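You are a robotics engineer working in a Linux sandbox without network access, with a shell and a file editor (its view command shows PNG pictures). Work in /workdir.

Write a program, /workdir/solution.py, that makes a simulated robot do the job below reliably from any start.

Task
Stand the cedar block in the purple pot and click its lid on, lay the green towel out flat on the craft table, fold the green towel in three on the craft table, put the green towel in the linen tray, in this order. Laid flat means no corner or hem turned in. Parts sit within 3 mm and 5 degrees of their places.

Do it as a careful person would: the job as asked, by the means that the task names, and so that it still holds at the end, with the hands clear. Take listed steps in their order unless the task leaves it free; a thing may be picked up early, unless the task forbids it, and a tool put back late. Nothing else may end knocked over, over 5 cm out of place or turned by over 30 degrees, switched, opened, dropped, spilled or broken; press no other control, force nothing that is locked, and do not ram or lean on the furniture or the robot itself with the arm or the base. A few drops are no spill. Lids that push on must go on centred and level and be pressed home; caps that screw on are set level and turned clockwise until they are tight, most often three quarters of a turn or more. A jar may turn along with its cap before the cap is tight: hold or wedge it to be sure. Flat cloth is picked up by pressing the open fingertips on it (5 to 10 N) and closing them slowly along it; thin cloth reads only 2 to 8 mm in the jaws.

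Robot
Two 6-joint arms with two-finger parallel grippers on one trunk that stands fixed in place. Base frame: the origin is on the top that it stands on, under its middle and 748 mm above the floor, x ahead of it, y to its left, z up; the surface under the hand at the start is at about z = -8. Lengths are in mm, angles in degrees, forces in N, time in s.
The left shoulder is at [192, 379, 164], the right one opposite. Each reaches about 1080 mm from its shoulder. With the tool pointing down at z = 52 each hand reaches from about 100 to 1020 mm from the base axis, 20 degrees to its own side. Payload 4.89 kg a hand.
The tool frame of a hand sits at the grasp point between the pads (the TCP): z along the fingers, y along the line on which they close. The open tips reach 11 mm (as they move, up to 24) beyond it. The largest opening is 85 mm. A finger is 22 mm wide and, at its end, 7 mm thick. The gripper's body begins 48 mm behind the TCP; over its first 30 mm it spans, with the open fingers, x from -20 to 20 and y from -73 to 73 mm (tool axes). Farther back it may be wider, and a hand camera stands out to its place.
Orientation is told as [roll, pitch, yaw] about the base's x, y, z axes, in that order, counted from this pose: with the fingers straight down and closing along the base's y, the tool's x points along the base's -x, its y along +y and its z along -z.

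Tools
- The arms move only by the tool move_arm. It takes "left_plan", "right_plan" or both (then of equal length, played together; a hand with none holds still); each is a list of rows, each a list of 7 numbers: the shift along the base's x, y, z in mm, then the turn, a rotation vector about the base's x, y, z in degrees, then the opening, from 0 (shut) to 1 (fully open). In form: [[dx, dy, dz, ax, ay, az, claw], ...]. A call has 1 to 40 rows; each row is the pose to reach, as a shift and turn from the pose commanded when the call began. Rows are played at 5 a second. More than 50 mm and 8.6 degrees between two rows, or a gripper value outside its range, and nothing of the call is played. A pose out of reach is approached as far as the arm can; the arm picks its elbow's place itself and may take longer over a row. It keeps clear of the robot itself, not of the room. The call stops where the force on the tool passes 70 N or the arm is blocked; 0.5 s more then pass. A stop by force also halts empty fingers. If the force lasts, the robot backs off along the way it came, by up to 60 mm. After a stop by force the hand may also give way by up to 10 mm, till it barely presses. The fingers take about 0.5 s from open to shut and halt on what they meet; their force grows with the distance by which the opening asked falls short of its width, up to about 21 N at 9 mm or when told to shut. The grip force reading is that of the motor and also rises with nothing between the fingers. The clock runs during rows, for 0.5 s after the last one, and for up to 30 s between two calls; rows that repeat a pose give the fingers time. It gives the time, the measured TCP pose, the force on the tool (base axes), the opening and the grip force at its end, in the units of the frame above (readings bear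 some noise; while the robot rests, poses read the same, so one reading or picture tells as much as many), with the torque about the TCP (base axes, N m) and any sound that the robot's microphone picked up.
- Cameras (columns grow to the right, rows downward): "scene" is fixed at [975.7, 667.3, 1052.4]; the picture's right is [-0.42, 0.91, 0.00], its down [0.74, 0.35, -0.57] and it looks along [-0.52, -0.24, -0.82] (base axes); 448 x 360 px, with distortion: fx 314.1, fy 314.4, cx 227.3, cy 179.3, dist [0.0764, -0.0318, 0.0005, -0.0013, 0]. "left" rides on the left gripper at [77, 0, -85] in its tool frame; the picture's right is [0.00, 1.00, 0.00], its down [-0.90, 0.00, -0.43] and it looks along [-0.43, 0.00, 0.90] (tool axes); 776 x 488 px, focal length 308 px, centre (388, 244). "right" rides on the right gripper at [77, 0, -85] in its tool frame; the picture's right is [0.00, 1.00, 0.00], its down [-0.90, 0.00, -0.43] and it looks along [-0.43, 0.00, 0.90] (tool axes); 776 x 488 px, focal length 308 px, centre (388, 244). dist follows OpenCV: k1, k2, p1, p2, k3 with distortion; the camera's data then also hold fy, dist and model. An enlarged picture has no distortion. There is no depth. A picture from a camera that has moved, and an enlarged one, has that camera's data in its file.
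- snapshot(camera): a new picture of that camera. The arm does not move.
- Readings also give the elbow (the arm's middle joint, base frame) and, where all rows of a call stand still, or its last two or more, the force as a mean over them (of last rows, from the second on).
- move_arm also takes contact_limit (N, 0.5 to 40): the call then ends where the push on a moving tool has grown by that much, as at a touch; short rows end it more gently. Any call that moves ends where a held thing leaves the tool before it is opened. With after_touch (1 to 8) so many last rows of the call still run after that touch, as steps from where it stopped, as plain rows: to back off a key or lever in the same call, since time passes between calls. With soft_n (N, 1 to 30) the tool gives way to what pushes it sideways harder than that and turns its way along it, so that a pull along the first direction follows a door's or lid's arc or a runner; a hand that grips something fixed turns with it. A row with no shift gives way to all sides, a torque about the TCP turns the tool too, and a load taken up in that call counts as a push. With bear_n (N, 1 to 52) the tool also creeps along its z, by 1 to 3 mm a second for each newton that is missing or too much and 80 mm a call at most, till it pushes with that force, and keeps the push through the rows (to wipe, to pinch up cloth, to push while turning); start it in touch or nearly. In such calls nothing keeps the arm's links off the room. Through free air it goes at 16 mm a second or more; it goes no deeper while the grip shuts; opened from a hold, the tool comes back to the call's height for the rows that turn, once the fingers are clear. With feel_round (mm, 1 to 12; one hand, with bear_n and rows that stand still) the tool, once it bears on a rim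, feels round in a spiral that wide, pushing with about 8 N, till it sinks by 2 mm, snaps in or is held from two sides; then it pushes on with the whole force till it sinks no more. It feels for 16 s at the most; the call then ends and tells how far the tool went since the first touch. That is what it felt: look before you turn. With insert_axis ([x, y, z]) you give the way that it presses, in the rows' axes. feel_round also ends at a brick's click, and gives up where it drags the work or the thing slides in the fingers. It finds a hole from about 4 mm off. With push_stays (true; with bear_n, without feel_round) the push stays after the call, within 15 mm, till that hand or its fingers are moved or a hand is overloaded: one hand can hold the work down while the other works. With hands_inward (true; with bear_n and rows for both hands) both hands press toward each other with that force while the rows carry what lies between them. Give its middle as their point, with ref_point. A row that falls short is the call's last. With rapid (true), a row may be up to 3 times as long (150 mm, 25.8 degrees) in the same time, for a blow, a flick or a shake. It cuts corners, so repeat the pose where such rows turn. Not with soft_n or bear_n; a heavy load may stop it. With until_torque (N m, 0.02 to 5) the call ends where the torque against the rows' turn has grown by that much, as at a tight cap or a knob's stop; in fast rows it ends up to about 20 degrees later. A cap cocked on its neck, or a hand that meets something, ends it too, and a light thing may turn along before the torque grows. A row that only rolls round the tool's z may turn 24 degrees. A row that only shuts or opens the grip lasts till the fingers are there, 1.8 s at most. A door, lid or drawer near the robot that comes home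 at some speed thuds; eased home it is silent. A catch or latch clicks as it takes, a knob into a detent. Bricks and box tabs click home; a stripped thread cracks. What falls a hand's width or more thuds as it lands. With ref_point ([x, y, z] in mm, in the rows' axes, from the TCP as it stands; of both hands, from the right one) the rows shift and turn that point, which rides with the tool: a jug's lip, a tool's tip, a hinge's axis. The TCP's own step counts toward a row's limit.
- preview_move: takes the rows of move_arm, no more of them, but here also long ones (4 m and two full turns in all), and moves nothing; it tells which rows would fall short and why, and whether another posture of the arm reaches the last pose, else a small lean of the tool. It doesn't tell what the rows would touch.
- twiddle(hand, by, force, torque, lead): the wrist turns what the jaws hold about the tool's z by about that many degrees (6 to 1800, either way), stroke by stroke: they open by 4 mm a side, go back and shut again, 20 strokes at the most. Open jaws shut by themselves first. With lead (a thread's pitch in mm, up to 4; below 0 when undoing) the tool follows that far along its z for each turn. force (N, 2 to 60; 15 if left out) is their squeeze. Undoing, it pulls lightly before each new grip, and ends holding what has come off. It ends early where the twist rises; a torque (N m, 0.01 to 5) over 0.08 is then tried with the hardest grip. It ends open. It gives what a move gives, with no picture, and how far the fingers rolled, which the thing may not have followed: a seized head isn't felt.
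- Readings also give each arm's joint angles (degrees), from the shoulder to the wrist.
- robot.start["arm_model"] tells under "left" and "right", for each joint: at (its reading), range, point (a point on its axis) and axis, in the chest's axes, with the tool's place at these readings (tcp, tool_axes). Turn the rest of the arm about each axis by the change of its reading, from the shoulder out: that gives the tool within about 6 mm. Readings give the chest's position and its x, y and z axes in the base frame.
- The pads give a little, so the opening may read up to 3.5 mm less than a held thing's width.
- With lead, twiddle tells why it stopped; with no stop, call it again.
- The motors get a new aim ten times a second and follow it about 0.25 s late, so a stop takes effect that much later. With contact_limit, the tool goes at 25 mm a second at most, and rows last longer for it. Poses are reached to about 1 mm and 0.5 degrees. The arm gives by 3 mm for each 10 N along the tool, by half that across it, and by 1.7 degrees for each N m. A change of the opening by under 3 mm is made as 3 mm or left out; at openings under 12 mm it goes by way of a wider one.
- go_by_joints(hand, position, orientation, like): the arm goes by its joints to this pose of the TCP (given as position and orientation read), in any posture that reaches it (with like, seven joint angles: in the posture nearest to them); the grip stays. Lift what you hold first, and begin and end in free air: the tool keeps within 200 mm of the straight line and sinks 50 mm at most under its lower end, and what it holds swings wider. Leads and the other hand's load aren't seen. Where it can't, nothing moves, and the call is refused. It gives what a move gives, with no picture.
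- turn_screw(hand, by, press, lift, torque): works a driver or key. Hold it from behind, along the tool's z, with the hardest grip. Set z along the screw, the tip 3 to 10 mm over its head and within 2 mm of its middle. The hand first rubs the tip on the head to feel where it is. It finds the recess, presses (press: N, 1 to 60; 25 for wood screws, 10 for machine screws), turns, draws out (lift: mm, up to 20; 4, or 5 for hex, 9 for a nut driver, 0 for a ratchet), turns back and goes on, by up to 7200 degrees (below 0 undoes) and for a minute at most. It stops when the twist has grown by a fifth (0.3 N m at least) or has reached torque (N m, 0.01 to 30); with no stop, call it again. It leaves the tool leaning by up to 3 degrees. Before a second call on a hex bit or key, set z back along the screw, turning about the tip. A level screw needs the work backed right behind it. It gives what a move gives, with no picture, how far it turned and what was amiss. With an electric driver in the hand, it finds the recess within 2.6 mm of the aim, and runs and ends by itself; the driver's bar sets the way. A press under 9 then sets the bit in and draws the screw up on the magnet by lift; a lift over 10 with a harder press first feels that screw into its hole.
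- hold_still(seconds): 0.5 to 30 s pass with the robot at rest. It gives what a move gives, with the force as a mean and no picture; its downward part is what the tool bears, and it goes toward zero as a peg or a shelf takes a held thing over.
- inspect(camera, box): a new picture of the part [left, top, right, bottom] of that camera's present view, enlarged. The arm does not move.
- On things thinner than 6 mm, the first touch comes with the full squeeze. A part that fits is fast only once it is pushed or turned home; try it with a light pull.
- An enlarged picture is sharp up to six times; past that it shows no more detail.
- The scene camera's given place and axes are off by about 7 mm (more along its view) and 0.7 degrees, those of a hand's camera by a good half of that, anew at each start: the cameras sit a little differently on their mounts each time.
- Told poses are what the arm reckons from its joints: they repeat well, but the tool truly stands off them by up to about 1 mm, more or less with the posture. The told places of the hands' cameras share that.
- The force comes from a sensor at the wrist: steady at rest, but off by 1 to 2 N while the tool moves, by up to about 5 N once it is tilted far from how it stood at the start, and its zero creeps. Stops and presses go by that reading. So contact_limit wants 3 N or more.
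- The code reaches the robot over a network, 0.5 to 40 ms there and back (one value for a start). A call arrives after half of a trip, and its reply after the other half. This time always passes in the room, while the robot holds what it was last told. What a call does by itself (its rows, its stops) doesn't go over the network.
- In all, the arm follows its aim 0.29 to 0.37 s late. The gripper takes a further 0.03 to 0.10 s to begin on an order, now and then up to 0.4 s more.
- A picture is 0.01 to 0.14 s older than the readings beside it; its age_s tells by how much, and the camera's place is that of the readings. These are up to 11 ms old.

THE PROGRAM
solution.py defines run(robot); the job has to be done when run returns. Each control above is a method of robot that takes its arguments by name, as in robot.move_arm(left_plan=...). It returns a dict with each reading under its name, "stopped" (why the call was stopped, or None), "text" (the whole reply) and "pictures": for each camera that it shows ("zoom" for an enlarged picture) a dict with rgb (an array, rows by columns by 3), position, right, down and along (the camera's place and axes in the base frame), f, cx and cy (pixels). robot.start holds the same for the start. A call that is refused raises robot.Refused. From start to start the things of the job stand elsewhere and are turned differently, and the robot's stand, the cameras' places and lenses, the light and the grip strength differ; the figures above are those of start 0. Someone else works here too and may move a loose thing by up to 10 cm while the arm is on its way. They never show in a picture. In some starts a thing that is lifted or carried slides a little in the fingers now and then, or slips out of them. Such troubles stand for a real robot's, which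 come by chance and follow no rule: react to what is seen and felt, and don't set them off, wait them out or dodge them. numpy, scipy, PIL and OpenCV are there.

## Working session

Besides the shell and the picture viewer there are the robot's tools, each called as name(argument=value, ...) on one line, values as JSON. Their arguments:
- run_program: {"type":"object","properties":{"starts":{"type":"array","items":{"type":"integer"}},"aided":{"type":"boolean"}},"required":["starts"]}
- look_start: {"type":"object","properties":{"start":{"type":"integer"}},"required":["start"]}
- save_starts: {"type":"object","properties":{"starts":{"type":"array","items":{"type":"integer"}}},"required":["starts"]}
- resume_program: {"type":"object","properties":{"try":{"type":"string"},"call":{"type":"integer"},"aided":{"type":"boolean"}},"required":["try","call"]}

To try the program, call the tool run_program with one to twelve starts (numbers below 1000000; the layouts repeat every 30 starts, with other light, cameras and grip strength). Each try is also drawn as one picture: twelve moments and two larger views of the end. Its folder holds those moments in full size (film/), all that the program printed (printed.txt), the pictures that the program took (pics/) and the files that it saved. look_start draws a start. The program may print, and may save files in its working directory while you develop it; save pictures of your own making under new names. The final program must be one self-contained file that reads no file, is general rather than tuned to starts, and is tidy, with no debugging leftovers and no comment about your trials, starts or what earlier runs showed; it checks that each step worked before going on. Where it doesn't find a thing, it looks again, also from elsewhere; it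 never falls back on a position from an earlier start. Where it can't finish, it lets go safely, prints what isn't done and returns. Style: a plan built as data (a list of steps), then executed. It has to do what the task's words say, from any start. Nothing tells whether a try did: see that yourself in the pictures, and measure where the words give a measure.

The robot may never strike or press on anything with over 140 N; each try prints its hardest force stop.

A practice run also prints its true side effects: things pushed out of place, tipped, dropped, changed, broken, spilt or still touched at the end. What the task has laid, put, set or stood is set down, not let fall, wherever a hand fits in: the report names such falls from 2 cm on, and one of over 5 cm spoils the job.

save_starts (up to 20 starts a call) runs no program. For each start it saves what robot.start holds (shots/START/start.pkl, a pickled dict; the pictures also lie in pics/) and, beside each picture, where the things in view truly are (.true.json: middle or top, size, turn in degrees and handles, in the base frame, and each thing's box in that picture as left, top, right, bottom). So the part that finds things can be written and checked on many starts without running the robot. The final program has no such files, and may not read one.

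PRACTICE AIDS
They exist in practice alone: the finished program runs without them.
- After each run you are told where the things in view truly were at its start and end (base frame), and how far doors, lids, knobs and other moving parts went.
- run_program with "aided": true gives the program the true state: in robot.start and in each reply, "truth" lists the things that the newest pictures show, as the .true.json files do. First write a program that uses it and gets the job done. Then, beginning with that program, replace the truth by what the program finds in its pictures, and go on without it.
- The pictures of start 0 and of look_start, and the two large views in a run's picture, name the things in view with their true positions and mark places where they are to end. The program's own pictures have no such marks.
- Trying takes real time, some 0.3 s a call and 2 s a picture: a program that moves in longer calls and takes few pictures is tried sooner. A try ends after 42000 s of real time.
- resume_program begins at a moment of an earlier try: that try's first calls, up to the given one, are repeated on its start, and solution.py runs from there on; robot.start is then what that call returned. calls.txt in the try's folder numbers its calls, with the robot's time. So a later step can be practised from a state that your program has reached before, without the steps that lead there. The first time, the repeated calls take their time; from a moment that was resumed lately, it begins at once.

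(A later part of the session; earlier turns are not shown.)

```bash
cd /workdir && cat src/s2_parts.py src/s3_cloth.py src/s5_scene.py
```

```text
# ---------------------------------------------------------------- finding the pot, its lid and the block

Part = namedtuple('Part', 'name height width')
BLOCK = Part('cedar block', 30.0, 30.0)
POT = Part('pot', 26.0, 58.0)
LID = Part('lid', 23.0, 58.0)
BOARD_THICKNESS = 6.0
POT_FLOOR = 4.0
POT_MOUTH_RADIUS = 22.55
SHUT_POT_HEIGHT = 42.5
VENT_COUNT = 18
VENT_SPREAD = 15.5          # root mean square distance of the lid's holes from its middle


def log_colours(image, blur):
    logs = np.log(cv2.GaussianBlur(image, (0, 0), blur) + 6.0)
    return logs[..., 0], logs[..., 1], logs[..., 2]


def disc(radius):
    size = 2 * int(round(radius)) + 1
    return cv2.getStructuringElement(cv2.MORPH_ELLIPSE, (size, size))


def opened(mask, radius):
    return cv2.morphologyEx(mask.astype(np.uint8), cv2.MORPH_OPEN, disc(radius))


def closed(mask, radius):
    return cv2.morphologyEx(mask.astype(np.uint8), cv2.MORPH_CLOSE, disc(radius))


def grown(mask, radius):
    return cv2.dilate(mask.astype(np.uint8), disc(radius))


def outlines(mask):
    """The outer contours of a mask, largest first."""
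    contours, _ = cv2.findContours(mask.astype(np.uint8), cv2.RETR_EXTERNAL, cv2.CHAIN_APPROX_NONE)
    return sorted(contours, key=cv2.contourArea, reverse=True)


def filled(contour, shape):
    return cv2.fillPoly(np.zeros(shape[:2], np.uint8), [contour], 1)


def is_purple(image, blur):
    red, green, blue = log_colours(image, blur)
    return (blue - green > 0.1) & (red - green > 0.05) & (red + blue - 2 * green > 0.4)


def is_wood(image, blur):
    red, green, blue = log_colours(image, blur)
    return (red - green > 0.1) & (green - blue > 0.06) & (green - blue < 0.8) & (red > 3.7)


def cedar_tint(image, blur):
    """How much pinker than the table's wood each spot is; zero off wood and beside purple things."""
    red, green, blue = log_colours(image, blur)
    wood = is_wood(image, blur) & ~grown(is_purple(image, blur), 2 * blur).astype(bool)
    if not wood.any():
        return np.zeros_like(red)
    pink = red + blue - 2 * green
    ruddy = red - green > np.median((red - green)[wood]) - 0.04
    return np.where(wood & ruddy, np.clip(pink - np.median(pink[wood]), -0.1, 0.3), 0).astype(np.float32)


def spot_parts(view, grid, table):
    """Rough places of the purple things and of the likeliest cedar blocks on a raster."""
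    image = view.from_above(grid, table + 25.0)
    blur = 1.5 / grid.cell
    solid = np.zeros(grid.shape, np.uint8)
    cv2.fillPoly(solid, outlines(closed(is_purple(image, blur), 3 / grid.cell)), 1)
    depth = cv2.distanceTransform(solid, cv2.DIST_L2, 5) * grid.cell
    kernel = disc(12 / grid.cell).astype(np.float32)
    tint = cv2.filter2D(cedar_tint(image, blur), -1, kernel / kernel.sum())
    tint -= np.maximum(cv2.dilate(cv2.erode(tint, disc(24 / grid.cell)), disc(45 / grid.cell)), 0)
    return peaks(depth, grid, 19.0, 42.0), peaks(tint, grid, 0.05, 40.0)


def peaks(score, grid, least, spacing, most=4):
    score, found = score.copy(), []
    while len(found) < most:
        _, best, _, spot = cv2.minMaxLoc(score)
        if best < least:
            break
        found.append(grid.place(spot))
        cv2.circle(score, spot, int(spacing / grid.cell), 0, -1)
    return found


def find_vents(view, near, z):
    """Middle and spread of the lid's holes near a place, or None if they are not all there."""
    grid = Grid(near[:2] - 50, near[:2] + 50, 0.33)
    image = view.from_above(grid, z)
    blue = log_colours(image, 1.2)[2]
    dents = cv2.morphologyEx(blue, cv2.MORPH_BLACKHAT, disc(11))
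    face = cv2.erode(closed(is_purple(image, 1.2), 11), disc(6)).astype(bool)
    if not face.any():
        return None
    _, _, stats, middles = cv2.connectedComponentsWithStats(((dents > 0.28) & face).astype(np.uint8))
    area = stats[:, cv2.CC_STAT_AREA] * grid.cell ** 2
    extent = stats[:, [cv2.CC_STAT_WIDTH, cv2.CC_STAT_HEIGHT]].max(1) * grid.cell
    holes = grid.place(middles[(area > 3) & (area < 30) & (extent < 7.5)])
    if len(holes) < VENT_COUNT:
        return None
    middle = np.median(holes, 0)
    for _ in range(3):
        ring = holes[np.argsort(np.linalg.norm(holes - middle, axis=1))[:VENT_COUNT]]
        middle = ring.mean(0)
    radii = np.sort(np.linalg.norm(ring - middle, axis=1))
    if np.ptp(radii[VENT_COUNT // 3:]) > 4.0:
        return None
    return middle, float(np.sqrt(np.mean(radii ** 2)))


def find_circle(view, near, z, radius, search):
    """Middle, radius and share of the rim seen, for the best round edge near a place."""
    half = radius + search + 5
    grid = Grid(near[:2] - half, near[:2] + half, 0.33)
    logs = np.dstack(log_colours(view.from_above(grid, z), 1.2))
    logs = np.dstack([logs.mean(2), 1.5 * (logs[..., 0] - logs[..., 1]), 1.5 * (logs[..., 2] - logs[..., 1])])
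    along_x, along_y = np.gradient(logs, grid.cell, axis=(0, 1))
    xx, yy, xy = (along_x ** 2).sum(2), (along_y ** 2).sum(2), (along_x * along_y).sum(2)
    strength = xx + yy + 0.04 ** 2
    reach = int((radius + 3) / grid.cell)
    dx, dy = np.mgrid[-reach:reach + 1, -reach:reach + 1] * grid.cell
    band = np.exp(-0.5 * ((np.hypot(dx, dy) - radius) / 0.5) ** 2)
    band /= band.sum()
    double = 2 * np.arctan2(dy, dx)
    score = (cv2.filter2D((xx - yy) / strength, -1, band * np.cos(double))
             + cv2.filter2D(2 * xy / strength, -1, band * np.sin(double)))
    score[np.linalg.norm(grid.points(z)[..., :2] - near[:2], axis=2) > search] = -1
    middle = grid.place(cv2.minMaxLoc(score)[3])

    spokes = np.array([heading(angle) for angle in range(0, 360, 4)])
    steps = radius + np.linspace(-1.5, 1.5, 31)
    cells = ((middle + spokes[:, None] * steps[:, None] - grid.low) / grid.cell).astype(np.float32)
    sxx, syy, sxy = (cv2.remap(m, cells[..., 1], cells[..., 0], cv2.INTER_CUBIC) for m in (xx, yy, xy))
    cos, sin = spokes[:, :1], spokes[:, 1:]
    edge = sxx * cos ** 2 + syy * sin ** 2 + 2 * sxy * cos * sin
    best = edge.argmax(1)
    sharp = (best > 0) & (best < len(steps) - 1) & (edge.max(1) > 0.04 ** 2)
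    if sharp.sum() < 12:
        return middle, radius, 0.0
    rim = (middle + spokes * steps[best, None])[sharp]
    fit = least_squares(lambda c: np.linalg.norm(rim - c[:2], axis=1) - c[2], [*middle, radius],
                        loss='cauchy', f_scale=0.2)
    return fit.x[:2], float(fit.x[2]), float((np.abs(fit.fun) < 0.45).sum() / len(spokes))


def footing(view, place, part, table):
    """The height of what a part stands on: the grey board, or else the table."""
    grid = Grid(place[:2] - 45, place[:2] + 45, 1.0)
    image = view.from_above(grid, table + BOARD_THICKNESS)
    margin = np.linalg.norm(grid.points(0)[..., :2] - place[:2], axis=2) - part.width / 2
    around = (margin > 3) & (margin < 9) & ~is_purple(image, 1) & (image.min(2) > 0)
    return table + BOARD_THICKNESS * ((around & ~is_wood(image, 1)).sum() >= 0.25 * around.sum())


def find_parts(view, grid, table):
    """The middles of the tops of those parts that a close picture shows standing."""
    purple, cedar = spot_parts(view, grid, table)
    board = table + BOARD_THICKNESS
    found = {}
    for spot in purple:
        vents = find_vents(view, spot, board + LID.height)
        if vents:
            pixel = view.pixel(at(vents[0], board + LID.height))
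            z = view.origin[2] - (view.origin[2] - board - LID.height) * VENT_SPREAD / vents[1]
            foot = footing(view, view.on_level(pixel, z), LID, table)
            height = min((LID.height, SHUT_POT_HEIGHT), key=lambda h: abs(foot + h - z))
            found[LID] = view.on_level(pixel, foot + height)
            continue
        middle, _, share = find_circle(view, spot, board + POT.height, POT_MOUTH_RADIUS, 18)
        if share > 0.5 and POT not in found:
            foot = footing(view, middle, POT, table)
            found[POT] = view.on_level(view.pixel(at(middle, board + POT.height)), foot + POT.height)
    for spot in cedar:
        middle, _, share = find_circle(view, spot, board + BLOCK.height, BLOCK.width / 2, 20)
        if share > 0.5 and gap(middle, spot) < 20:
            potted = POT in found and gap(middle, found[POT]) < POT_MOUTH_RADIUS
            foot = found[POT][2] - POT.height + POT_FLOOR if potted else footing(view, middle, BLOCK, table)
            found[BLOCK] = view.on_level(view.pixel(at(middle, board + BLOCK.height)), foot + BLOCK.height)
            break
    return found


def fit_mount(sightings, guess):
    """The camera mount's error and the place of a mark, from (picture, pixel) sightings of that mark."""
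    def misses(values):
        rays = []
        for picture, pixel in sightings:
            view = View(picture, values[:6])
            rays.append((view.pixel(values[6:]) - pixel) * np.linalg.norm(values[6:] - view.origin) / view.focal)
        return np.concatenate(rays)

    def cost(values):
        return np.concatenate([misses(values) / 0.3, values[:3] / 4.0, values[3:6] / 0.4, (values[8:] - guess[2]) / 0.7])

    fit = least_squares(cost, np.concatenate([np.zeros(6), guess]))
    return fit.x[:6], fit.x[6:], float(np.abs(misses(fit.x)).max()), fit.cost


# ---------------------------------------------------------------- finding the towel, the tray and the table

TOWEL_LENGTH, TOWEL_WIDTH = 500.0, 300.0
TRAY_LENGTH, TRAY_WIDTH, TRAY_HEIGHT, TRAY_WALL = 366.0, 236.0, 35.0, 6.0
Corner = namedtuple('Corner', 'place inward angle index')


def towel_mask(view, grid, z):
    """Green cloth, with the glints on it that the camera has burnt out."""
    red, green, blue = log_colours(view.from_above(grid, z), 1.2 / grid.cell)
    cloth = opened((green - red > -0.04) & (2 * green - red - blue > 0.19) & (green > blue), 2 / grid.cell)
    burnt = (view.from_above(grid, z, view.picture['rgb'][..., 1]) > 215) & (green - red > -0.13) & (red - blue < 0.3)
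    for patch in outlines(burnt & ~cloth.astype(bool)):
        if cv2.contourArea(patch) * grid.cell ** 2 < 5000:
            glint = filled(patch, grid.shape)
            if cloth[(grown(glint, 3) > glint)].mean() > 0.3:
                cloth |= glint
    return cloth


class Outline:
    """The towel's silhouette from above."""

    SPACING = 2.0

    def __init__(self, points):
        points = points if cv2.contourArea(np.float32(points), oriented=True) > 0 else points[::-1]
        points = sum(np.roll(points, shift, 0) for shift in (-1, 0, 1)) / 3
        run = np.concatenate([[0], np.cumsum(np.linalg.norm(np.diff(points, axis=0), axis=1))])
        self.points = np.column_stack([np.interp(np.arange(0, run[-1], self.SPACING), run, p) for p in points.T])
        moments = cv2.moments(np.float32(self.points[:, None]))
        self.area = moments['m00']
        self.centre = np.array([moments['m10'], moments['m01']]) / self.area
        self.box = Box.around(self.points)

    @cached_property
    def corners(self):
        """The convex corners, anticlockwise."""
        span = int(36 / self.SPACING)
        ahead, behind = (np.roll(self.points, shift, 0) - self.points for shift in (-span, span))
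        start = np.degrees(np.arctan2(ahead[:, 1], ahead[:, 0]))
        angle = (np.degrees(np.arctan2(behind[:, 1], behind[:, 0])) - start) % 360
        sharpest = np.min([np.roll(angle, shift) for shift in range(-span, span + 1)], axis=0)
        return [Corner(self.points[i], heading(start[i] + angle[i] / 2), angle[i], i)
                for i in np.flatnonzero((angle == sharpest) & (angle < 145))]

    def bulge(self, first, second):
        """How far the outline strays from the straight line between two of its corners."""
        stretch = np.roll(self.points, -first.index, 0)[:(second.index - first.index) % len(self.points) + 1]
        return float(np.abs((stretch - first.place) @ left_of(unit(second.place - first.place))).max())

    def ends(self):
        """Pairs of square corners that span one of the towel's short hems."""
        square = [corner for corner in self.corners if abs(corner.angle - 92) < 20]
        return [(a, b) for a, b in zip(square, square[1:] + square[:1])
                if -22 < gap(a.place, b.place) - TOWEL_WIDTH < 14 and self.bulge(a, b) < 28]

    def quad(self):
        """The outline's four outermost points, toward the corners of its box."""
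        local = self.box.local(self.points)
        return np.array([self.points[np.argmax(local @ way)] for way in ((1, -1), (1, 1), (-1, 1), (-1, -1))])

    def depth(self, point):
        """How far inside the outline a point lies."""
        return cv2.pointPolygonTest(np.float32(self.points), tuple(map(float, point)), True)

    def flaw(self, length, width):
        """By how much the silhouette misses a rectangle of this size: in a side, a diagonal or a dent."""
        quad = self.quad()
        spans = np.linalg.norm(quad[[0, 2, 1, 3, 0, 1]] - quad[[1, 3, 2, 0, 2, 3]], axis=1)
        whole = np.repeat([width, length, math.hypot(width, length)], 2)
        dent = max(abs(cv2.pointPolygonTest(np.float32(quad), tuple(map(float, p)), True)) for p in self.points[::3])
        log('flaw', spans - whole, dent, self.area / width / length)
        return max(np.abs(whole - spans).max(), dent)


def find_towel(views, grid, z, table_top):
    """The towel's outline from one or more views, and whether they show all of it."""
    seen = np.zeros(grid.shape, bool)
    cloth = np.zeros(grid.shape, bool)
    for view in views:
        fresh = view.visible(grid, z) & ~seen
        cloth |= fresh & towel_mask(view, grid, z).astype(bool)
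        seen |= fresh
    contours = outlines(closed(cloth & table_top.holds(grid.points(z), 25), 4 / grid.cell))
    if not contours or cv2.contourArea(contours[0]) * grid.cell ** 2 < 3000:
        return None, False
    outline = Outline(grid.place(contours[0][:, 0]))
    return outline, not grid.read(grown(~seen, 4 / grid.cell), outline.points).any()


def is_pale(image):
    red, green, blue = log_colours(image, 1)
    return (blue > 4.75) & (red - blue < 0.4) & (np.abs(red + blue - 2 * green) < 0.15)


def find_tray(image, grid, on_table):
    """The tray's rim, fitted near the largest pale thing in an image laid at that rim's height."""
    contours = outlines(opened(closed(is_pale(image) & on_table, 8 / grid.cell), 3 / grid.cell))
    if not contours:
        return None
    rough = Box.around(grid.place(contours[0][:, 0]))
    blue = log_colours(image, 0.8)[2]
    centres = rough.place(*np.mgrid[-70:71:2, -40:41:2].reshape(2, -1))
    best, tray = 0.15, None
    for angle in bearing(rough.along) + np.arange(-10, 11):
        inner, outer = (Box(np.zeros(2), heading(angle), TRAY_LENGTH + more, TRAY_WIDTH + more).rim() for more in (-8, 8))
        step = np.clip(grid.read(blue, centres[:, None] + inner) - grid.read(blue, centres[:, None] + outer), -0.1, 0.8)
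        contrast = step.mean(1)
        if contrast.max() > best:
            best, tray = contrast.max(), Box(centres[contrast.argmax()], heading(angle), TRAY_LENGTH, TRAY_WIDTH)
    return tray


def find_table(image, seen, grid):
    """The table's top, from its far edge and its two sides. Its near end is where the raster begins."""
    red, green, blue = log_colours(image, 1)
    wood = opened(is_wood(image, 1) & (red + blue - 2 * green < 0.1) & (red > 4.4) & seen, 3)
    rim = grid.place(np.vstack(outlines(wood)[:2])[:, 0])
    rim = rim[~grid.read(grown(~seen, 4), rim).astype(bool)]

    def commonest(values):
        counts = np.convolve(np.bincount(np.int32(values - values.min())), np.ones(5), 'full')[2:-2]
        return counts.max(), values.min() + counts.argmax()

    far = rim[rim[:, 0] > 500]
    if len(far) < 50:
        raise Trouble("the table's far edge was not seen")
    along = heading(max(np.arange(-25, 25, 0.5), key=lambda angle: commonest(far @ heading(angle))[0]))
    depth = commonest(far @ along)[1]
    right, left = np.percentile(rim[rim @ along < depth - 10] @ left_of(along), (2, 98))
    return Box(along * depth / 2 + left_of(along) * (left + right) / 2, along, depth, left - right)


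# ---------------------------------------------------------------- the work place

TABLE_GRID = Grid((60, -800), (860, 800), 2.0)
SURVEY_CAMERAS = {'left': (420, 240, 505), 'right': (420, -300, 505)}
PARKED = {'left': (480, 330, 540), 'right': (480, -400, 400)}
SAFE_HEIGHT = 170.0
NEAREST_WORK = 135.0        # the hands meet the robot's mast if they work closer in than this


class Bench:
    """What is known of the table and of the things on it."""

    def __init__(self, arms):
        self.arms = arms
        self.table = 0.0
        self.views = {}
        self.top = self.tray = self.bare = self.free = None

    def on_table(self, place):
        return bool(self.top.holds(place, 10))

    def park(self, hand):
        pose = Pose(np.array(PARKED[hand], float), tool_axes(0))
        self.arms.move(*self.arms.route({hand: pose}, SAFE_HEIGHT))

    def survey(self):
        poses = {hand: camera_at(np.array(SURVEY_CAMERAS[hand], float), 0, 22) for hand in HANDS}
        self.arms.move(*self.arms.route(poses, 300), rest=1)
        self.views = {hand: self.arms.look(hand) for hand in HANDS}
        self.draw_map()

    def mosaic(self, z):
        left, right = (self.views[hand] for hand in HANDS)
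        by_left, by_right = left.visible(TABLE_GRID, z), right.visible(TABLE_GRID, z)
        use_left = by_left & (~by_right | (TABLE_GRID.points(z)[..., 1] > 0))
        image = np.where(use_left[..., None], left.from_above(TABLE_GRID, z), right.from_above(TABLE_GRID, z))
        return image, by_left | by_right

    def draw_map(self):
        """Notes the table, the tray, and how far each spot is from anything (bare) or anything but the towel (free)."""
        grid = TABLE_GRID
        image, seen = self.mosaic(self.table)
        self.top = self.top or find_table(image, seen, grid)
        inside = self.top.holds(grid.points(0))
        self.tray = find_tray(self.mosaic(self.table + TRAY_HEIGHT)[0], grid, inside) or self.tray
        wood = is_wood(image, 1)
        if self.tray:
            wood &= ~self.tray.holds(grid.points(0))
            seen |= self.tray.holds(grid.points(0))
        cloth = grown(np.any([towel_mask(view, grid, self.table) for view in self.views.values()], axis=0), 4)
        cloth = cv2.fillPoly(cloth, outlines(cloth), 1).astype(bool)
        self.bare, self.free = (cv2.distanceTransform(1 - opened(taken, 2), cv2.DIST_L2, 5) * grid.cell
                                for taken in (~wood | ~inside, seen & inside & ~wood & ~cloth))

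    def lane(self):
        """The roomiest place for the flat towel, lengthwise away from the robot."""
        def merit(box):
            corners = box.corners()
            room = TABLE_GRID.read(self.free, np.vstack([box.rim(), box._replace(width=100.0).rim()])).min()
            to_edge = self.top.length / 2 - self.top.local(corners)[:, 0].max()
            to_robot = corners[:, 0].min() - NEAREST_WORK
            to_arms = min(gap(corner, foot) for corner in corners for foot in self.arms.base.values())
            return (min(room, 70) + min(to_edge - 12, to_robot, 60) + 0.4 * min(to_arms, 250)
                    - 1.5 * abs(bearing(box.along)) - 0.03 * abs(box.centre[1]))

        return max((Box(np.array([x, y], float), heading(angle), TOWEL_LENGTH, TOWEL_WIDTH)
                    for x in range(370, 490, 8) for y in range(-220, 221, 10) for angle in range(-16, 17, 4)), key=merit)

    def feel_table(self):
        """Finds the table's height by touching a bare spot of it."""
        arms = self.arms
        self.survey()
        away = np.linalg.norm(TABLE_GRID.points(0)[..., :2] - (450, -50), axis=2)
        spot = TABLE_GRID.place(cv2.minMaxLoc(np.minimum(self.bare, 90) - 0.15 * away)[3])
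        self.park('left')
        arms.move(*arms.route({'right': tips_at(at(spot, 25), tool_axes(0), 0)}, SAFE_HEIGHT))
        if arms.sink('right', tips_at(at(spot, -40), tool_axes(0))) < 2:
            raise Trouble('the table was not felt')
        self.table = arms.tips('right')[2]
        arms.shift('right', 60 * UP)
```

```bash
cd /workdir && cat src/s6_pot.py src/s9_plan.py dev/harness.py dev/build.sh dev/x.py dev/z.py dev/sum.sh dev/pot.sh dev/ed.py
```

```text
# ---------------------------------------------------------------- block, pot and lid

Grip = namedtuple('Grip', 'wide tight depth lift seat')     # seat: the part's top above the pot's rim
GRIPS = {BLOCK: Grip(wide=44.0, tight=22.0, depth=7.0, lift=34.0, seat=POT_FLOOR + BLOCK.height - POT.height),
         LID: Grip(wide=74.0, tight=53.0, depth=16.0, lift=41.0, seat=SHUT_POT_HEIGHT - POT.height)}
CALIBRATION_VIEWS = ((-70, 25, 250, 0), (-70, 0, 185, 130), (20, 10, 240, 0), (20, 35, 225, 0),
                     (110, 25, 220, -40), (110, 0, 185, 130))       # yaw, slant, height, the lid's distance ahead
PART_TRAVEL = 130.0


class Potter:
    """Does the work on the pot with the right hand; the parts stand too close to the left arm's foot."""

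    HAND = 'right'

    def __init__(self, arms, bench):
        self.arms, self.bench = arms, bench
        self.tops = {}

    def go(self, pose, height=PART_TRAVEL, **options):
        self.arms.move(*self.arms.route({self.HAND: pose}, self.bench.table + height), rest=1, **options)

    def can_go(self, *poses):
        first, *others = ({self.HAND: pose} for pose in poses)
        return self.arms.can_reach(*self.arms.route(first, self.bench.table + PART_TRAVEL), *others)

    def look(self):
        """Takes a picture and notes the parts in it. The pot is measured best from straight above."""
        view = self.arms.look(self.HAND)
        reach = 1.3 * (view.origin[2] - self.bench.table)
        found = find_parts(view, Grid(view.origin - reach, view.origin + reach, 1.5), self.bench.table)
        found = {part: top for part, top in found.items() if self.bench.on_table(top)}
        for part, top in found.items():
            moved = part not in self.tops or gap(top, self.tops[part]) > 4
            if moved or part is not POT or gap(top, view.origin) < 15:
                self.tops[part] = top
        return found

    def look_down_on(self, place, height):
        for yaw, slant in ((0, 20), (-45, 20), (-70, 15), (-70, 30), (60, 10), (-70, 42)):
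            pose = camera_at(at(place, self.bench.table + height), yaw, slant)
            if self.can_go(pose):
                self.go(pose)
                return self.look()
        return {}

    def search(self, part):
        """Finds a part: where it or the others were last seen, else wherever a survey shows its like."""
        if self.tops:
            near = self.tops.get(part, self.tops.get(POT, self.tops.get(LID)))
            for height in (185, 290):
                found = self.look_down_on(near, height)
                if part in found:
                    return found
            self.bench.park(self.HAND)
            self.bench.survey()
            self.bench.park('left')
        for view in self.bench.views.values():
            purple, cedar = spot_parts(view, TABLE_GRID, self.bench.table)
            for spot in cedar if part is BLOCK else purple:
                found = self.look_down_on(spot, 230) if self.bench.on_table(spot) else {}
                if part in found:
                    return found
        raise Trouble(f'the {part.name} was not found')

    def calibrate(self):
        """Finds how the camera sits on the hand, from pictures of the lid's holes taken all round."""
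        arms, table = self.arms, self.bench.table
        self.search(LID)
        lid, sightings = self.tops[LID], []
        for yaw, slant, height, ahead in CALIBRATION_VIEWS:
            pose = camera_at(at(lid[:2] - ahead * heading(yaw), table + height), yaw, slant)
            if self.can_go(pose):
                self.go(pose, 100)
                view = arms.look(self.HAND)
                vents = find_vents(view, lid, lid[2])
                if vents:
                    sightings.append((view.picture, view.pixel(at(vents[0], lid[2]))))
        if len(sightings) < 4:
            raise Trouble('the lid was not seen from enough sides')
        fits = [fit_mount(sightings, at(lid, table + foot + LID.height)) for foot in (0, BOARD_THICKNESS)]
        mount, lid, miss, _ = min(fits, key=lambda fit: fit[3])
        log('calib', len(sightings), mount, lid, miss, _, 'table', table)
        if miss > 1.2:
            raise Trouble('the pictures of the lid disagree')
        arms.mount[self.HAND], self.tops[LID] = mount, lid

    def grip_pose(self, part, top, axes, opening=None):
        """The pose that holds a part by its upper edge; leaning fingers take it deeper, near their low corner."""
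        dip = axes[2, 0]
        corner = -dip * FINGER_HALF_WIDTH * axes[:2, 0]
        return tips_at(at(top[:2] - corner, top[2] - GRIPS[part].depth - 8 * abs(dip)), axes, opening)

    def choose_axes(self, part, tops):
        """The most upright way to hold a part that reaches these places and keeps off the other parts."""
        def clear(yaw):
            reach = (GRIPS[part].wide / 2 + 5) * heading(yaw + 90)
            return all(gap(top[:2] + side * reach, other_top) > other.width / 2 + 14
                       for top in tops for side in (1, -1) for other, other_top in self.tops.items()
                       if other is not part and gap(top, other_top) > 15)

        for lean in (0, 8, 16, 24, 32, 40):
            for yaw in filter(clear, (-85, -65, -45, -20, 5, 30, 55, 80, 105)):
                homeward = heading(yaw) * np.sign(heading(yaw) @ (self.arms.base[self.HAND] - tops[0][:2]))
                if lean > 16 and homeward @ heading(yaw) < 0:
                    continue
                axes = tool_axes(yaw, (homeward, lean))
                poses = [self.grip_pose(part, top + UP * rise, axes, GRIPS[part].wide)
                         for top in tops for rise in (50, -5, 50)]
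                if self.can_go(*poses):
                    log('axes', part.name, yaw, lean)
                    return axes
        raise Trouble(f'the {part.name} is out of reach')

    def seat(self, part):
        """Where the middle of a part's top belongs."""
        return self.tops[POT] + GRIPS[part].seat * UP

    def pick(self, part):
        """Closes the fingers on a part, after a last look from right above it. Gives the tool's axes."""
        arms, grip = self.arms, GRIPS[part]
        for _ in range(5):
            expected = self.tops[part]
            axes = self.choose_axes(part, [expected, self.seat(part)])
            self.go(self.grip_pose(part, expected + 38 * UP, axes, FULL_OPENING), 90)
            if part not in self.look():
                self.search(part)
            elif gap(self.tops[part], expected) < 8:
                break
        else:
            raise Trouble(f'the {part.name} does not stay put')
        top = self.tops[part]
        arms.move({self.HAND: self.grip_pose(part, top + 25 * UP, axes, grip.wide)}, rest=2)
        if arms.sink(self.HAND, self.grip_pose(part, top, axes)) > 4:
            raise Trouble(f'the fingers met something beside the {part.name}')
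        arms.set_opening(self.HAND, grip.tight)
        log('grip', part.name, top, arms.opening(self.HAND), arms.reading['right_grip_force'])
        if arms.opening(self.HAND) < part.width - 4.5:
            raise Trouble(f'the {part.name} was missed')
        return axes

    def put_on_pot(self, part):
        """Takes a part and sets it into or onto the pot. If it shifts in the grip, it goes back to its place."""
        arms, hand = self.arms, self.HAND
        axes = self.pick(part)
        home = arms.tcp(hand)
        offset = home - self.tops[part]
        offset -= axes[:, 1] * (offset @ axes[:, 1])
        level = self.tops[POT][2] - POT.height + GRIPS[part].lift + part.height + offset[2]
        if gap(self.tops[part], self.tops[POT]) < 12:
            level = home[2] + (3 if part is BLOCK else 12)
            arms.move({hand: Pose(at(home, level))}, step=4)
            steady = True
        else:
            arms.move({hand: Pose(at(home, level))}, step=8)
            steady = self.approach_pot(part, axes, offset)
        if steady:
            seat = self.seat(part) + offset
            arms.move({hand: Pose(at(seat, level), axes)}, step=15, rest=1)
            over_rim = tips_at(self.tops[POT] + 0.3 * UP, axes).tcp[2]
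            arms.sink(hand, Pose(at(seat, max(seat[2] - 3, over_rim) if part is BLOCK else seat[2] - 3), axes), 5)
            log('lowered', arms.tcp(hand) - seat)
            steady = arms.tcp(hand)[2] - seat[2] < 10
        if not steady:
            log('putting back')
            arms.move({hand: Pose(at(arms.tcp(hand), level))}, {hand: Pose(at(home, level), axes)}, step=15)
            arms.sink(hand, Pose(home - 2 * UP, axes), 4)
        arms.set_opening(hand, part.width + 7)
        arms.shift(hand, 35 * UP, step=12)
        if steady:
            self.tops[part] = self.seat(part)

    def approach_pot(self, part, axes, offset):
        """Carries a part to beside the pot for a last look. Tells whether both are where they should be."""
        arms, hand = self.arms, self.HAND
        for aside in (42, 42, 70, 42):
            expected = self.tops[POT]
            beside = expected[:2] + offset[:2] - (part.width / 2 + aside) * unit(axes[:2, 0])
            arms.move({hand: Pose(at(beside, arms.tcp(hand)[2]), axes)}, step=15, rest=1)
            view = arms.look(hand)
            found = find_parts(view, Grid(expected - 150, expected + 150, 1.5), self.bench.table)
            log('pot', found.get(POT), expected)
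            if POT in found and gap(found[POT], expected) < 4:
                held = arms.tcp(hand) - offset
                seen = (find_vents(view, held, held[2]) if part is LID
                        else find_circle(view, held, held[2], part.width / 2, 10))
                log('held', part.name, held, seen)
                return seen is not None and gap(seen[0], held) < 3.5
            self.tops[POT] = found.get(POT, expected)
        return False

    def block_is_centred(self):
        """Looks straight down into the pot."""
        for _ in range(3):
            expected = self.tops.get(POT)
            found = self.search(POT)
            if expected is not None and gap(found[POT], expected) < 10:
                break
        if BLOCK in found:
            log('block off', found[BLOCK] - found[POT])
        return BLOCK in found and gap(found[BLOCK], found[POT]) < 1.4

    def stand_block(self):
        for _ in range(7):
            if self.block_is_centred():
                return
            if BLOCK not in self.tops:
                self.search(BLOCK)
            self.put_on_pot(BLOCK)
        raise Trouble('the block does not stand in the middle of the pot')

    def press_lid(self):
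        """Presses on the middle of the lid with shut fingertips, harder and harder, until it clicks."""
        arms, top = self.arms, self.tops[LID]
        axes = self.choose_axes(LID, [top])
        self.go(tips_at(top + 15 * UP, axes, 0), 90)
        if arms.sink(self.HAND, tips_at(top - 6 * UP, axes), 15) > 1:
            for push in (15, 25, 38, 52):
                arms.move({self.HAND: Pose()}, rest=5, bear_n=push)
                log('press', push, arms.tips(self.HAND) - top, arms.force(self.HAND), arms.sounds)
                if self.clicked():
                    break
        arms.shift(self.HAND, 60 * UP, step=15)

    def clicked(self):
        return any('snap' in sound or 'click' in sound for sound in self.arms.sounds)

    def click_lid(self):
        for _ in range(5):
            self.search(LID)
            lid = self.tops[LID]
            on_pot = lid[2] > self.bench.table + SHUT_POT_HEIGHT - 3
            log('lid', lid, self.seat(LID))
            if on_pot and self.clicked():
                return
            if on_pot and (gap(lid, self.tops[POT]) < 3 or gap(lid, self.tops[POT]) > 25):
                self.press_lid()
                continue
            if not on_pot:
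                self.stand_block()
            self.arms.sounds.clear()
            self.put_on_pot(LID)
        raise Trouble('the lid has not clicked on')

    def let_go(self):
        """After a mishap: sets down what is still held, opens the fingers and lifts them clear."""
        arms, hand = self.arms, self.HAND
        if arms.opening(hand) > arms.asked[hand] + 1.5:
            arms.sink(hand, Pose(at(arms.tcp(hand), self.bench.table + TIP_REACH)), 10)
        arms.set_opening(hand, min(FULL_OPENING, arms.opening(hand) + 12))
        arms.back_off(hand, self.bench.table + PART_TRAVEL)


# ---------------------------------------------------------------- the plan

Step = namedtuple('Step', 'goal action recover back')       # after a mishap the plan goes back by so many steps
TRIES_PER_STEP = 6


def make_plan(robot):
    arms = Arms(robot)
    bench = Bench(arms)
    potter, folder = Potter(arms, bench), Folder(arms, bench)
    return [Step('feel for the table', bench.feel_table, potter.let_go, 0),
            Step('set the camera right', potter.calibrate, potter.let_go, 0),
            Step('stand the cedar block in the pot', potter.stand_block, potter.let_go, 0),
            Step('click the lid on', potter.click_lid, potter.let_go, 0),
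            Step('find room for the towel', folder.choose_lane, potter.let_go, 0),
            Step('lay the towel out flat', folder.lay_flat, folder.put_down, 0),
            Step('fold its far third over', folder.fold_far_third, folder.put_down, 1),
            Step('fold its near third over', folder.fold_near_third, folder.put_down, 2),
            Step('put it in the linen tray', folder.stow, folder.put_down, 3)]


def execute(plan):
    """Runs the steps in order, going back after a mishap. Gives the steps that were left undone."""
    index, mishaps = 0, [0] * len(plan)
    while index < len(plan) and max(mishaps) < TRIES_PER_STEP:
        step = plan[index]
        try:
            log('STEP', step.goal)
            step.action()
            index += 1
        except Trouble as trouble:
            print(f'{step.goal}: {trouble}')
            log('TROUBLE', step.goal, trouble); peek()
            mishaps[index] += 1
            index -= step.back
            for _ in range(3):
                try:
                    step.recover()
                    break
                except Trouble as more:
                    print(f'while letting go: {more}')
                    log('TROUBLE in recover', more)
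    return plan[index:]


def run(robot):
    undone = execute(make_plan(robot))
    print('Not done: ' + '; '.join(step.goal for step in undone) if undone else 'All steps are done.')


# ======== development harness ========
import time as _time, pickle as _pickle
_T0 = _time.time(); _S = {'n': 0, 't': 0, 'K': {}}
np.set_printoptions(precision=1, suppress=True, linewidth=200)
def log(*a):
    def f(x):
        if isinstance(x, (float, np.floating)): return f'{x:.2f}'
        if isinstance(x, Part): return x.name
        if isinstance(x, dict): return '{' + ', '.join(f'{f(k)}: {f(v)}' for k, v in x.items()) + '}'
        if isinstance(x, (list, tuple)): return '(' + ', '.join(map(f, x)) + ')'
        return str(x)
    with open('log.txt', 'a') as h: print(f"#{_S['n']} t{_S['t']:.0f} w{_time.time()-_T0:.0f}", *map(f, a), file=h)
def truth(name='green towel'):
    t = _S['K'].get(name)
    if t and name == 'green towel': log('   T', np.array(t['own_corners']).astype(int).tolist(), t['lies_open'], t['top_z'])
def peek():
    _S['r'].snapshot(camera='scene'); truth()
def save(name, image):
    cv2.imwrite(f"d{_S['n']:03d}_{name}.jpg", np.clip(image, 0, 255).astype(np.uint8)[..., ::-1])
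class _Spy:
    def __init__(s, r):
        s._r = r; _S['r'] = s; s.start = r.start; s.Refused = r.Refused; s._note(r.start)
    def _note(s, rep):
        _S['t'] = rep.get('t', _S['t'])
        for t in rep.get('truth') or []:
            old = _S['K'].get(t['name'])
            if t['name'] in ('green towel', 'long divider') or old is None or 'centre' not in t: _S['K'][t['name']] = t; continue
            if np.linalg.norm(np.subtract(t['centre'], old['centre'])) > 1.5 or abs((t.get('tilt') or 0) - (old.get('tilt') or 0)) > 1:
                log('      moved', t['name'], np.array(old['centre']), np.array(t['centre']), t.get('tilt')); _S['K'][t['name']] = t
        if rep.get('stopped') and 'as was asked' not in rep['stopped']: log('   STOP', rep['stopped'][:150])
        if 'out of reach' in rep.get('text', '') and 'left_position' in rep: log('   REACH', [l for l in rep['text'].split('\n') if 'out of reach' in l][0][:260])
        if rep.get('heard'): log('   HEARD', rep['heard'])
    def __getattr__(s, k):
        fn = getattr(s._r, k)
        def call(**kw):
            _S['n'] += 1
            rep = fn(**kw); s._note(rep); return rep
        return call
_run = run
def run(robot):
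    try: _run(_Spy(robot))
    finally:
        K = _S['K']
        if 'moth guard pot' in K: log('END', {n: (np.subtract(K[n]['centre'], K['moth guard pot']['centre']), K[n].get('tilt')) for n in ('cedar block', 'vented lid') if n in K})
        truth()
cd /workdir; cat src/s[0-9]*.py dev/harness.py $1 > solution.py; python3 -c "import ast;ast.parse(open('solution.py').read())"

TRIES_PER_STEP = 2

MODE = 0
def run(robot):
    robot = _Spy(robot); arms = Arms(robot); bench = Bench(arms); f = Folder(arms, bench)
    bench.table = -6.0; bench.top = Box(np.array([370., 100]), heading(-3), 740, 1100); f.lane = Box(np.array([426., 90]), heading(0), 500, 300)
    hand, tray = 'right', Box(np.array([346., -267]), heading(5), 366, 236)
    box = f.towel_in([arms.look(hand)], 5)[0].box
    way = box.along * np.sign(box.along[1])
    bite = Bite(box.centre - way * (box.length / 2 - 42), way)
    if MODE == 0: tray = tray._replace(along=-tray.along)
    def on_table(ahead, height, lean=10):
        return {hand: f.pose(hand, bite.place + ahead * bite.inward, height, bite.inward, lean)}
    def in_tray(ahead, height, lean, opening=None):
        return {hand: f.pose(hand, tray.place(ahead), height, -tray.along, lean, opening)}
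    f.twist[hand] = -90
    f.pinch({hand: bite}, 62, CLOTH, push=9, lean=10)
    if MODE == 0:
        f.carry(on_table(18, 80, -15), on_table(130, 220, -30), on_table(230, 300, -30), on_table(200, 325, -30), in_tray(-60, 325, -30), in_tray(-185, 320, -30), step=25, turn=6, rest=2)
        for k in range(6):
            robot.snapshot(camera='scene'); c = np.array(_S['K']['green towel']['own_corners']); log(np.c_[tray.local(c), c[:, 2]].astype(int).tolist()); robot.hold_still(seconds=0.5)
        f.carry(*[in_tray(-160 + 282 * a, 22 + 258 * u, -15 - 15 * min(1, 4 * u)) for a, u in trailing_curve()], step=15)
        arms.move(in_tray(135, 22, -15, 36), in_tray(135, 100, -15), step=25)
    else:
        f.carry(on_table(18, 80, 5), on_table(130, 220, 0), on_table(230, 300, 0), on_table(200, 325, 0), in_tray(-60, 325, 5), in_tray(-185, 320, 12), step=25, turn=6, rest=2)
        f.carry(*[in_tray(-160 + 282 * a, 22 + 258 * u, 12 + 13 * a) for a, u in trailing_curve()], step=15)
        arms.move(in_tray(128, 22, 20, 42), in_tray(130, 100, 20), step=25)
    f.find(tray.centre, 3 * CLOTH).flaw(FLAT_WIDTH, 165)
# one block per start: steps' key numbers
for d in runs/$1_*; do echo "== ${d##*start} $(grep -m1 ' lane' $d/log.txt | sed -E 's/.*lane \(//; s/, 500.*//; s/ +/ /g')"; python3 - $d <<'P'
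import re,sys
out=[];T=None
for l in open(sys.argv[1]+'/log.txt'):
    n=l.split()[0]
    if ' T ((' in l: T=l.split()[-2]
    elif ' outline ' in l: out.append(f'[{T}]')
    elif ' flaw ' in l:
        v=[float(x) for x in re.findall(r'-?\d+\.\d*',l.split('flaw')[1])]
        m=max(abs(x) for x in v[:7])
        if m<100: out.append(f'f{m:.0f}')
    elif ' pinch ' in l: out.append('p'+'/'.join(re.findall(r'\((-?\d+\.\d)',l)))
    elif ' stretch ' in l: out.append('s%.0f'%float(l.split()[-1]))
    elif 'STEP' in l and re.search('fold|tray|flat',l): out.append('|'+{'out':'LAY','far':'F1','near':'F2','linen':'STOW'}[re.search('out|far|near|linen',l).group()])
    elif 'TROUBLE' in l: out.append(f'\n   !{n} '+l.split('TROUBLE')[1].strip()[:90]+'\n  ')
    elif 'REACH' in l: out.append(f'\n   R{n} '+re.sub(r'hand out of reach.*?can:','',l.split('REACH')[1].strip())[:110])
    elif 'HEARD' in l and 'snap' not in l: out.append('H:'+l.split('HEARD')[1].strip())
    elif 'putting back' in l: out.append('putback')
print('  ',' '.join(out))
P
done
for d in runs/$1_*; do echo -n "${d: -3}: "; sed '/ lane /,$d' $d/log.txt | grep -E "TROUBLE|STOP|REACH|axes|HEARD|putting|moved moth|block off \[ ?-?[0-9]\.[0-9 ] +-?[0-9]\." | sed -E 's/^#[0-9]+ t[0-9]+ w[0-9]+ +//; s/axes cedar block/B/; s/axes lid/L/; s/block off//; s/moth guard //; s/ +/ /g' | uniq | cut -c1-130 | tr '\n' ';'; grep END $d/log.txt | sed -E 's/.*END//; s/ +/ /g; s/cedar |vented //g'; done
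def sub(f,a,b):
    f='/workdir/'+f; s=open(f).read(); assert s.count(a)==1,(f,s.count(a),a); open(f,'w').write(s.replace(a,b,1))
def between(f,a,b,new):
    f='/workdir/'+f; s=open(f).read(); i=s.index(a); j=s.index(b,i+1); open(f,'w').write(s[:i]+new+s[j:])
```

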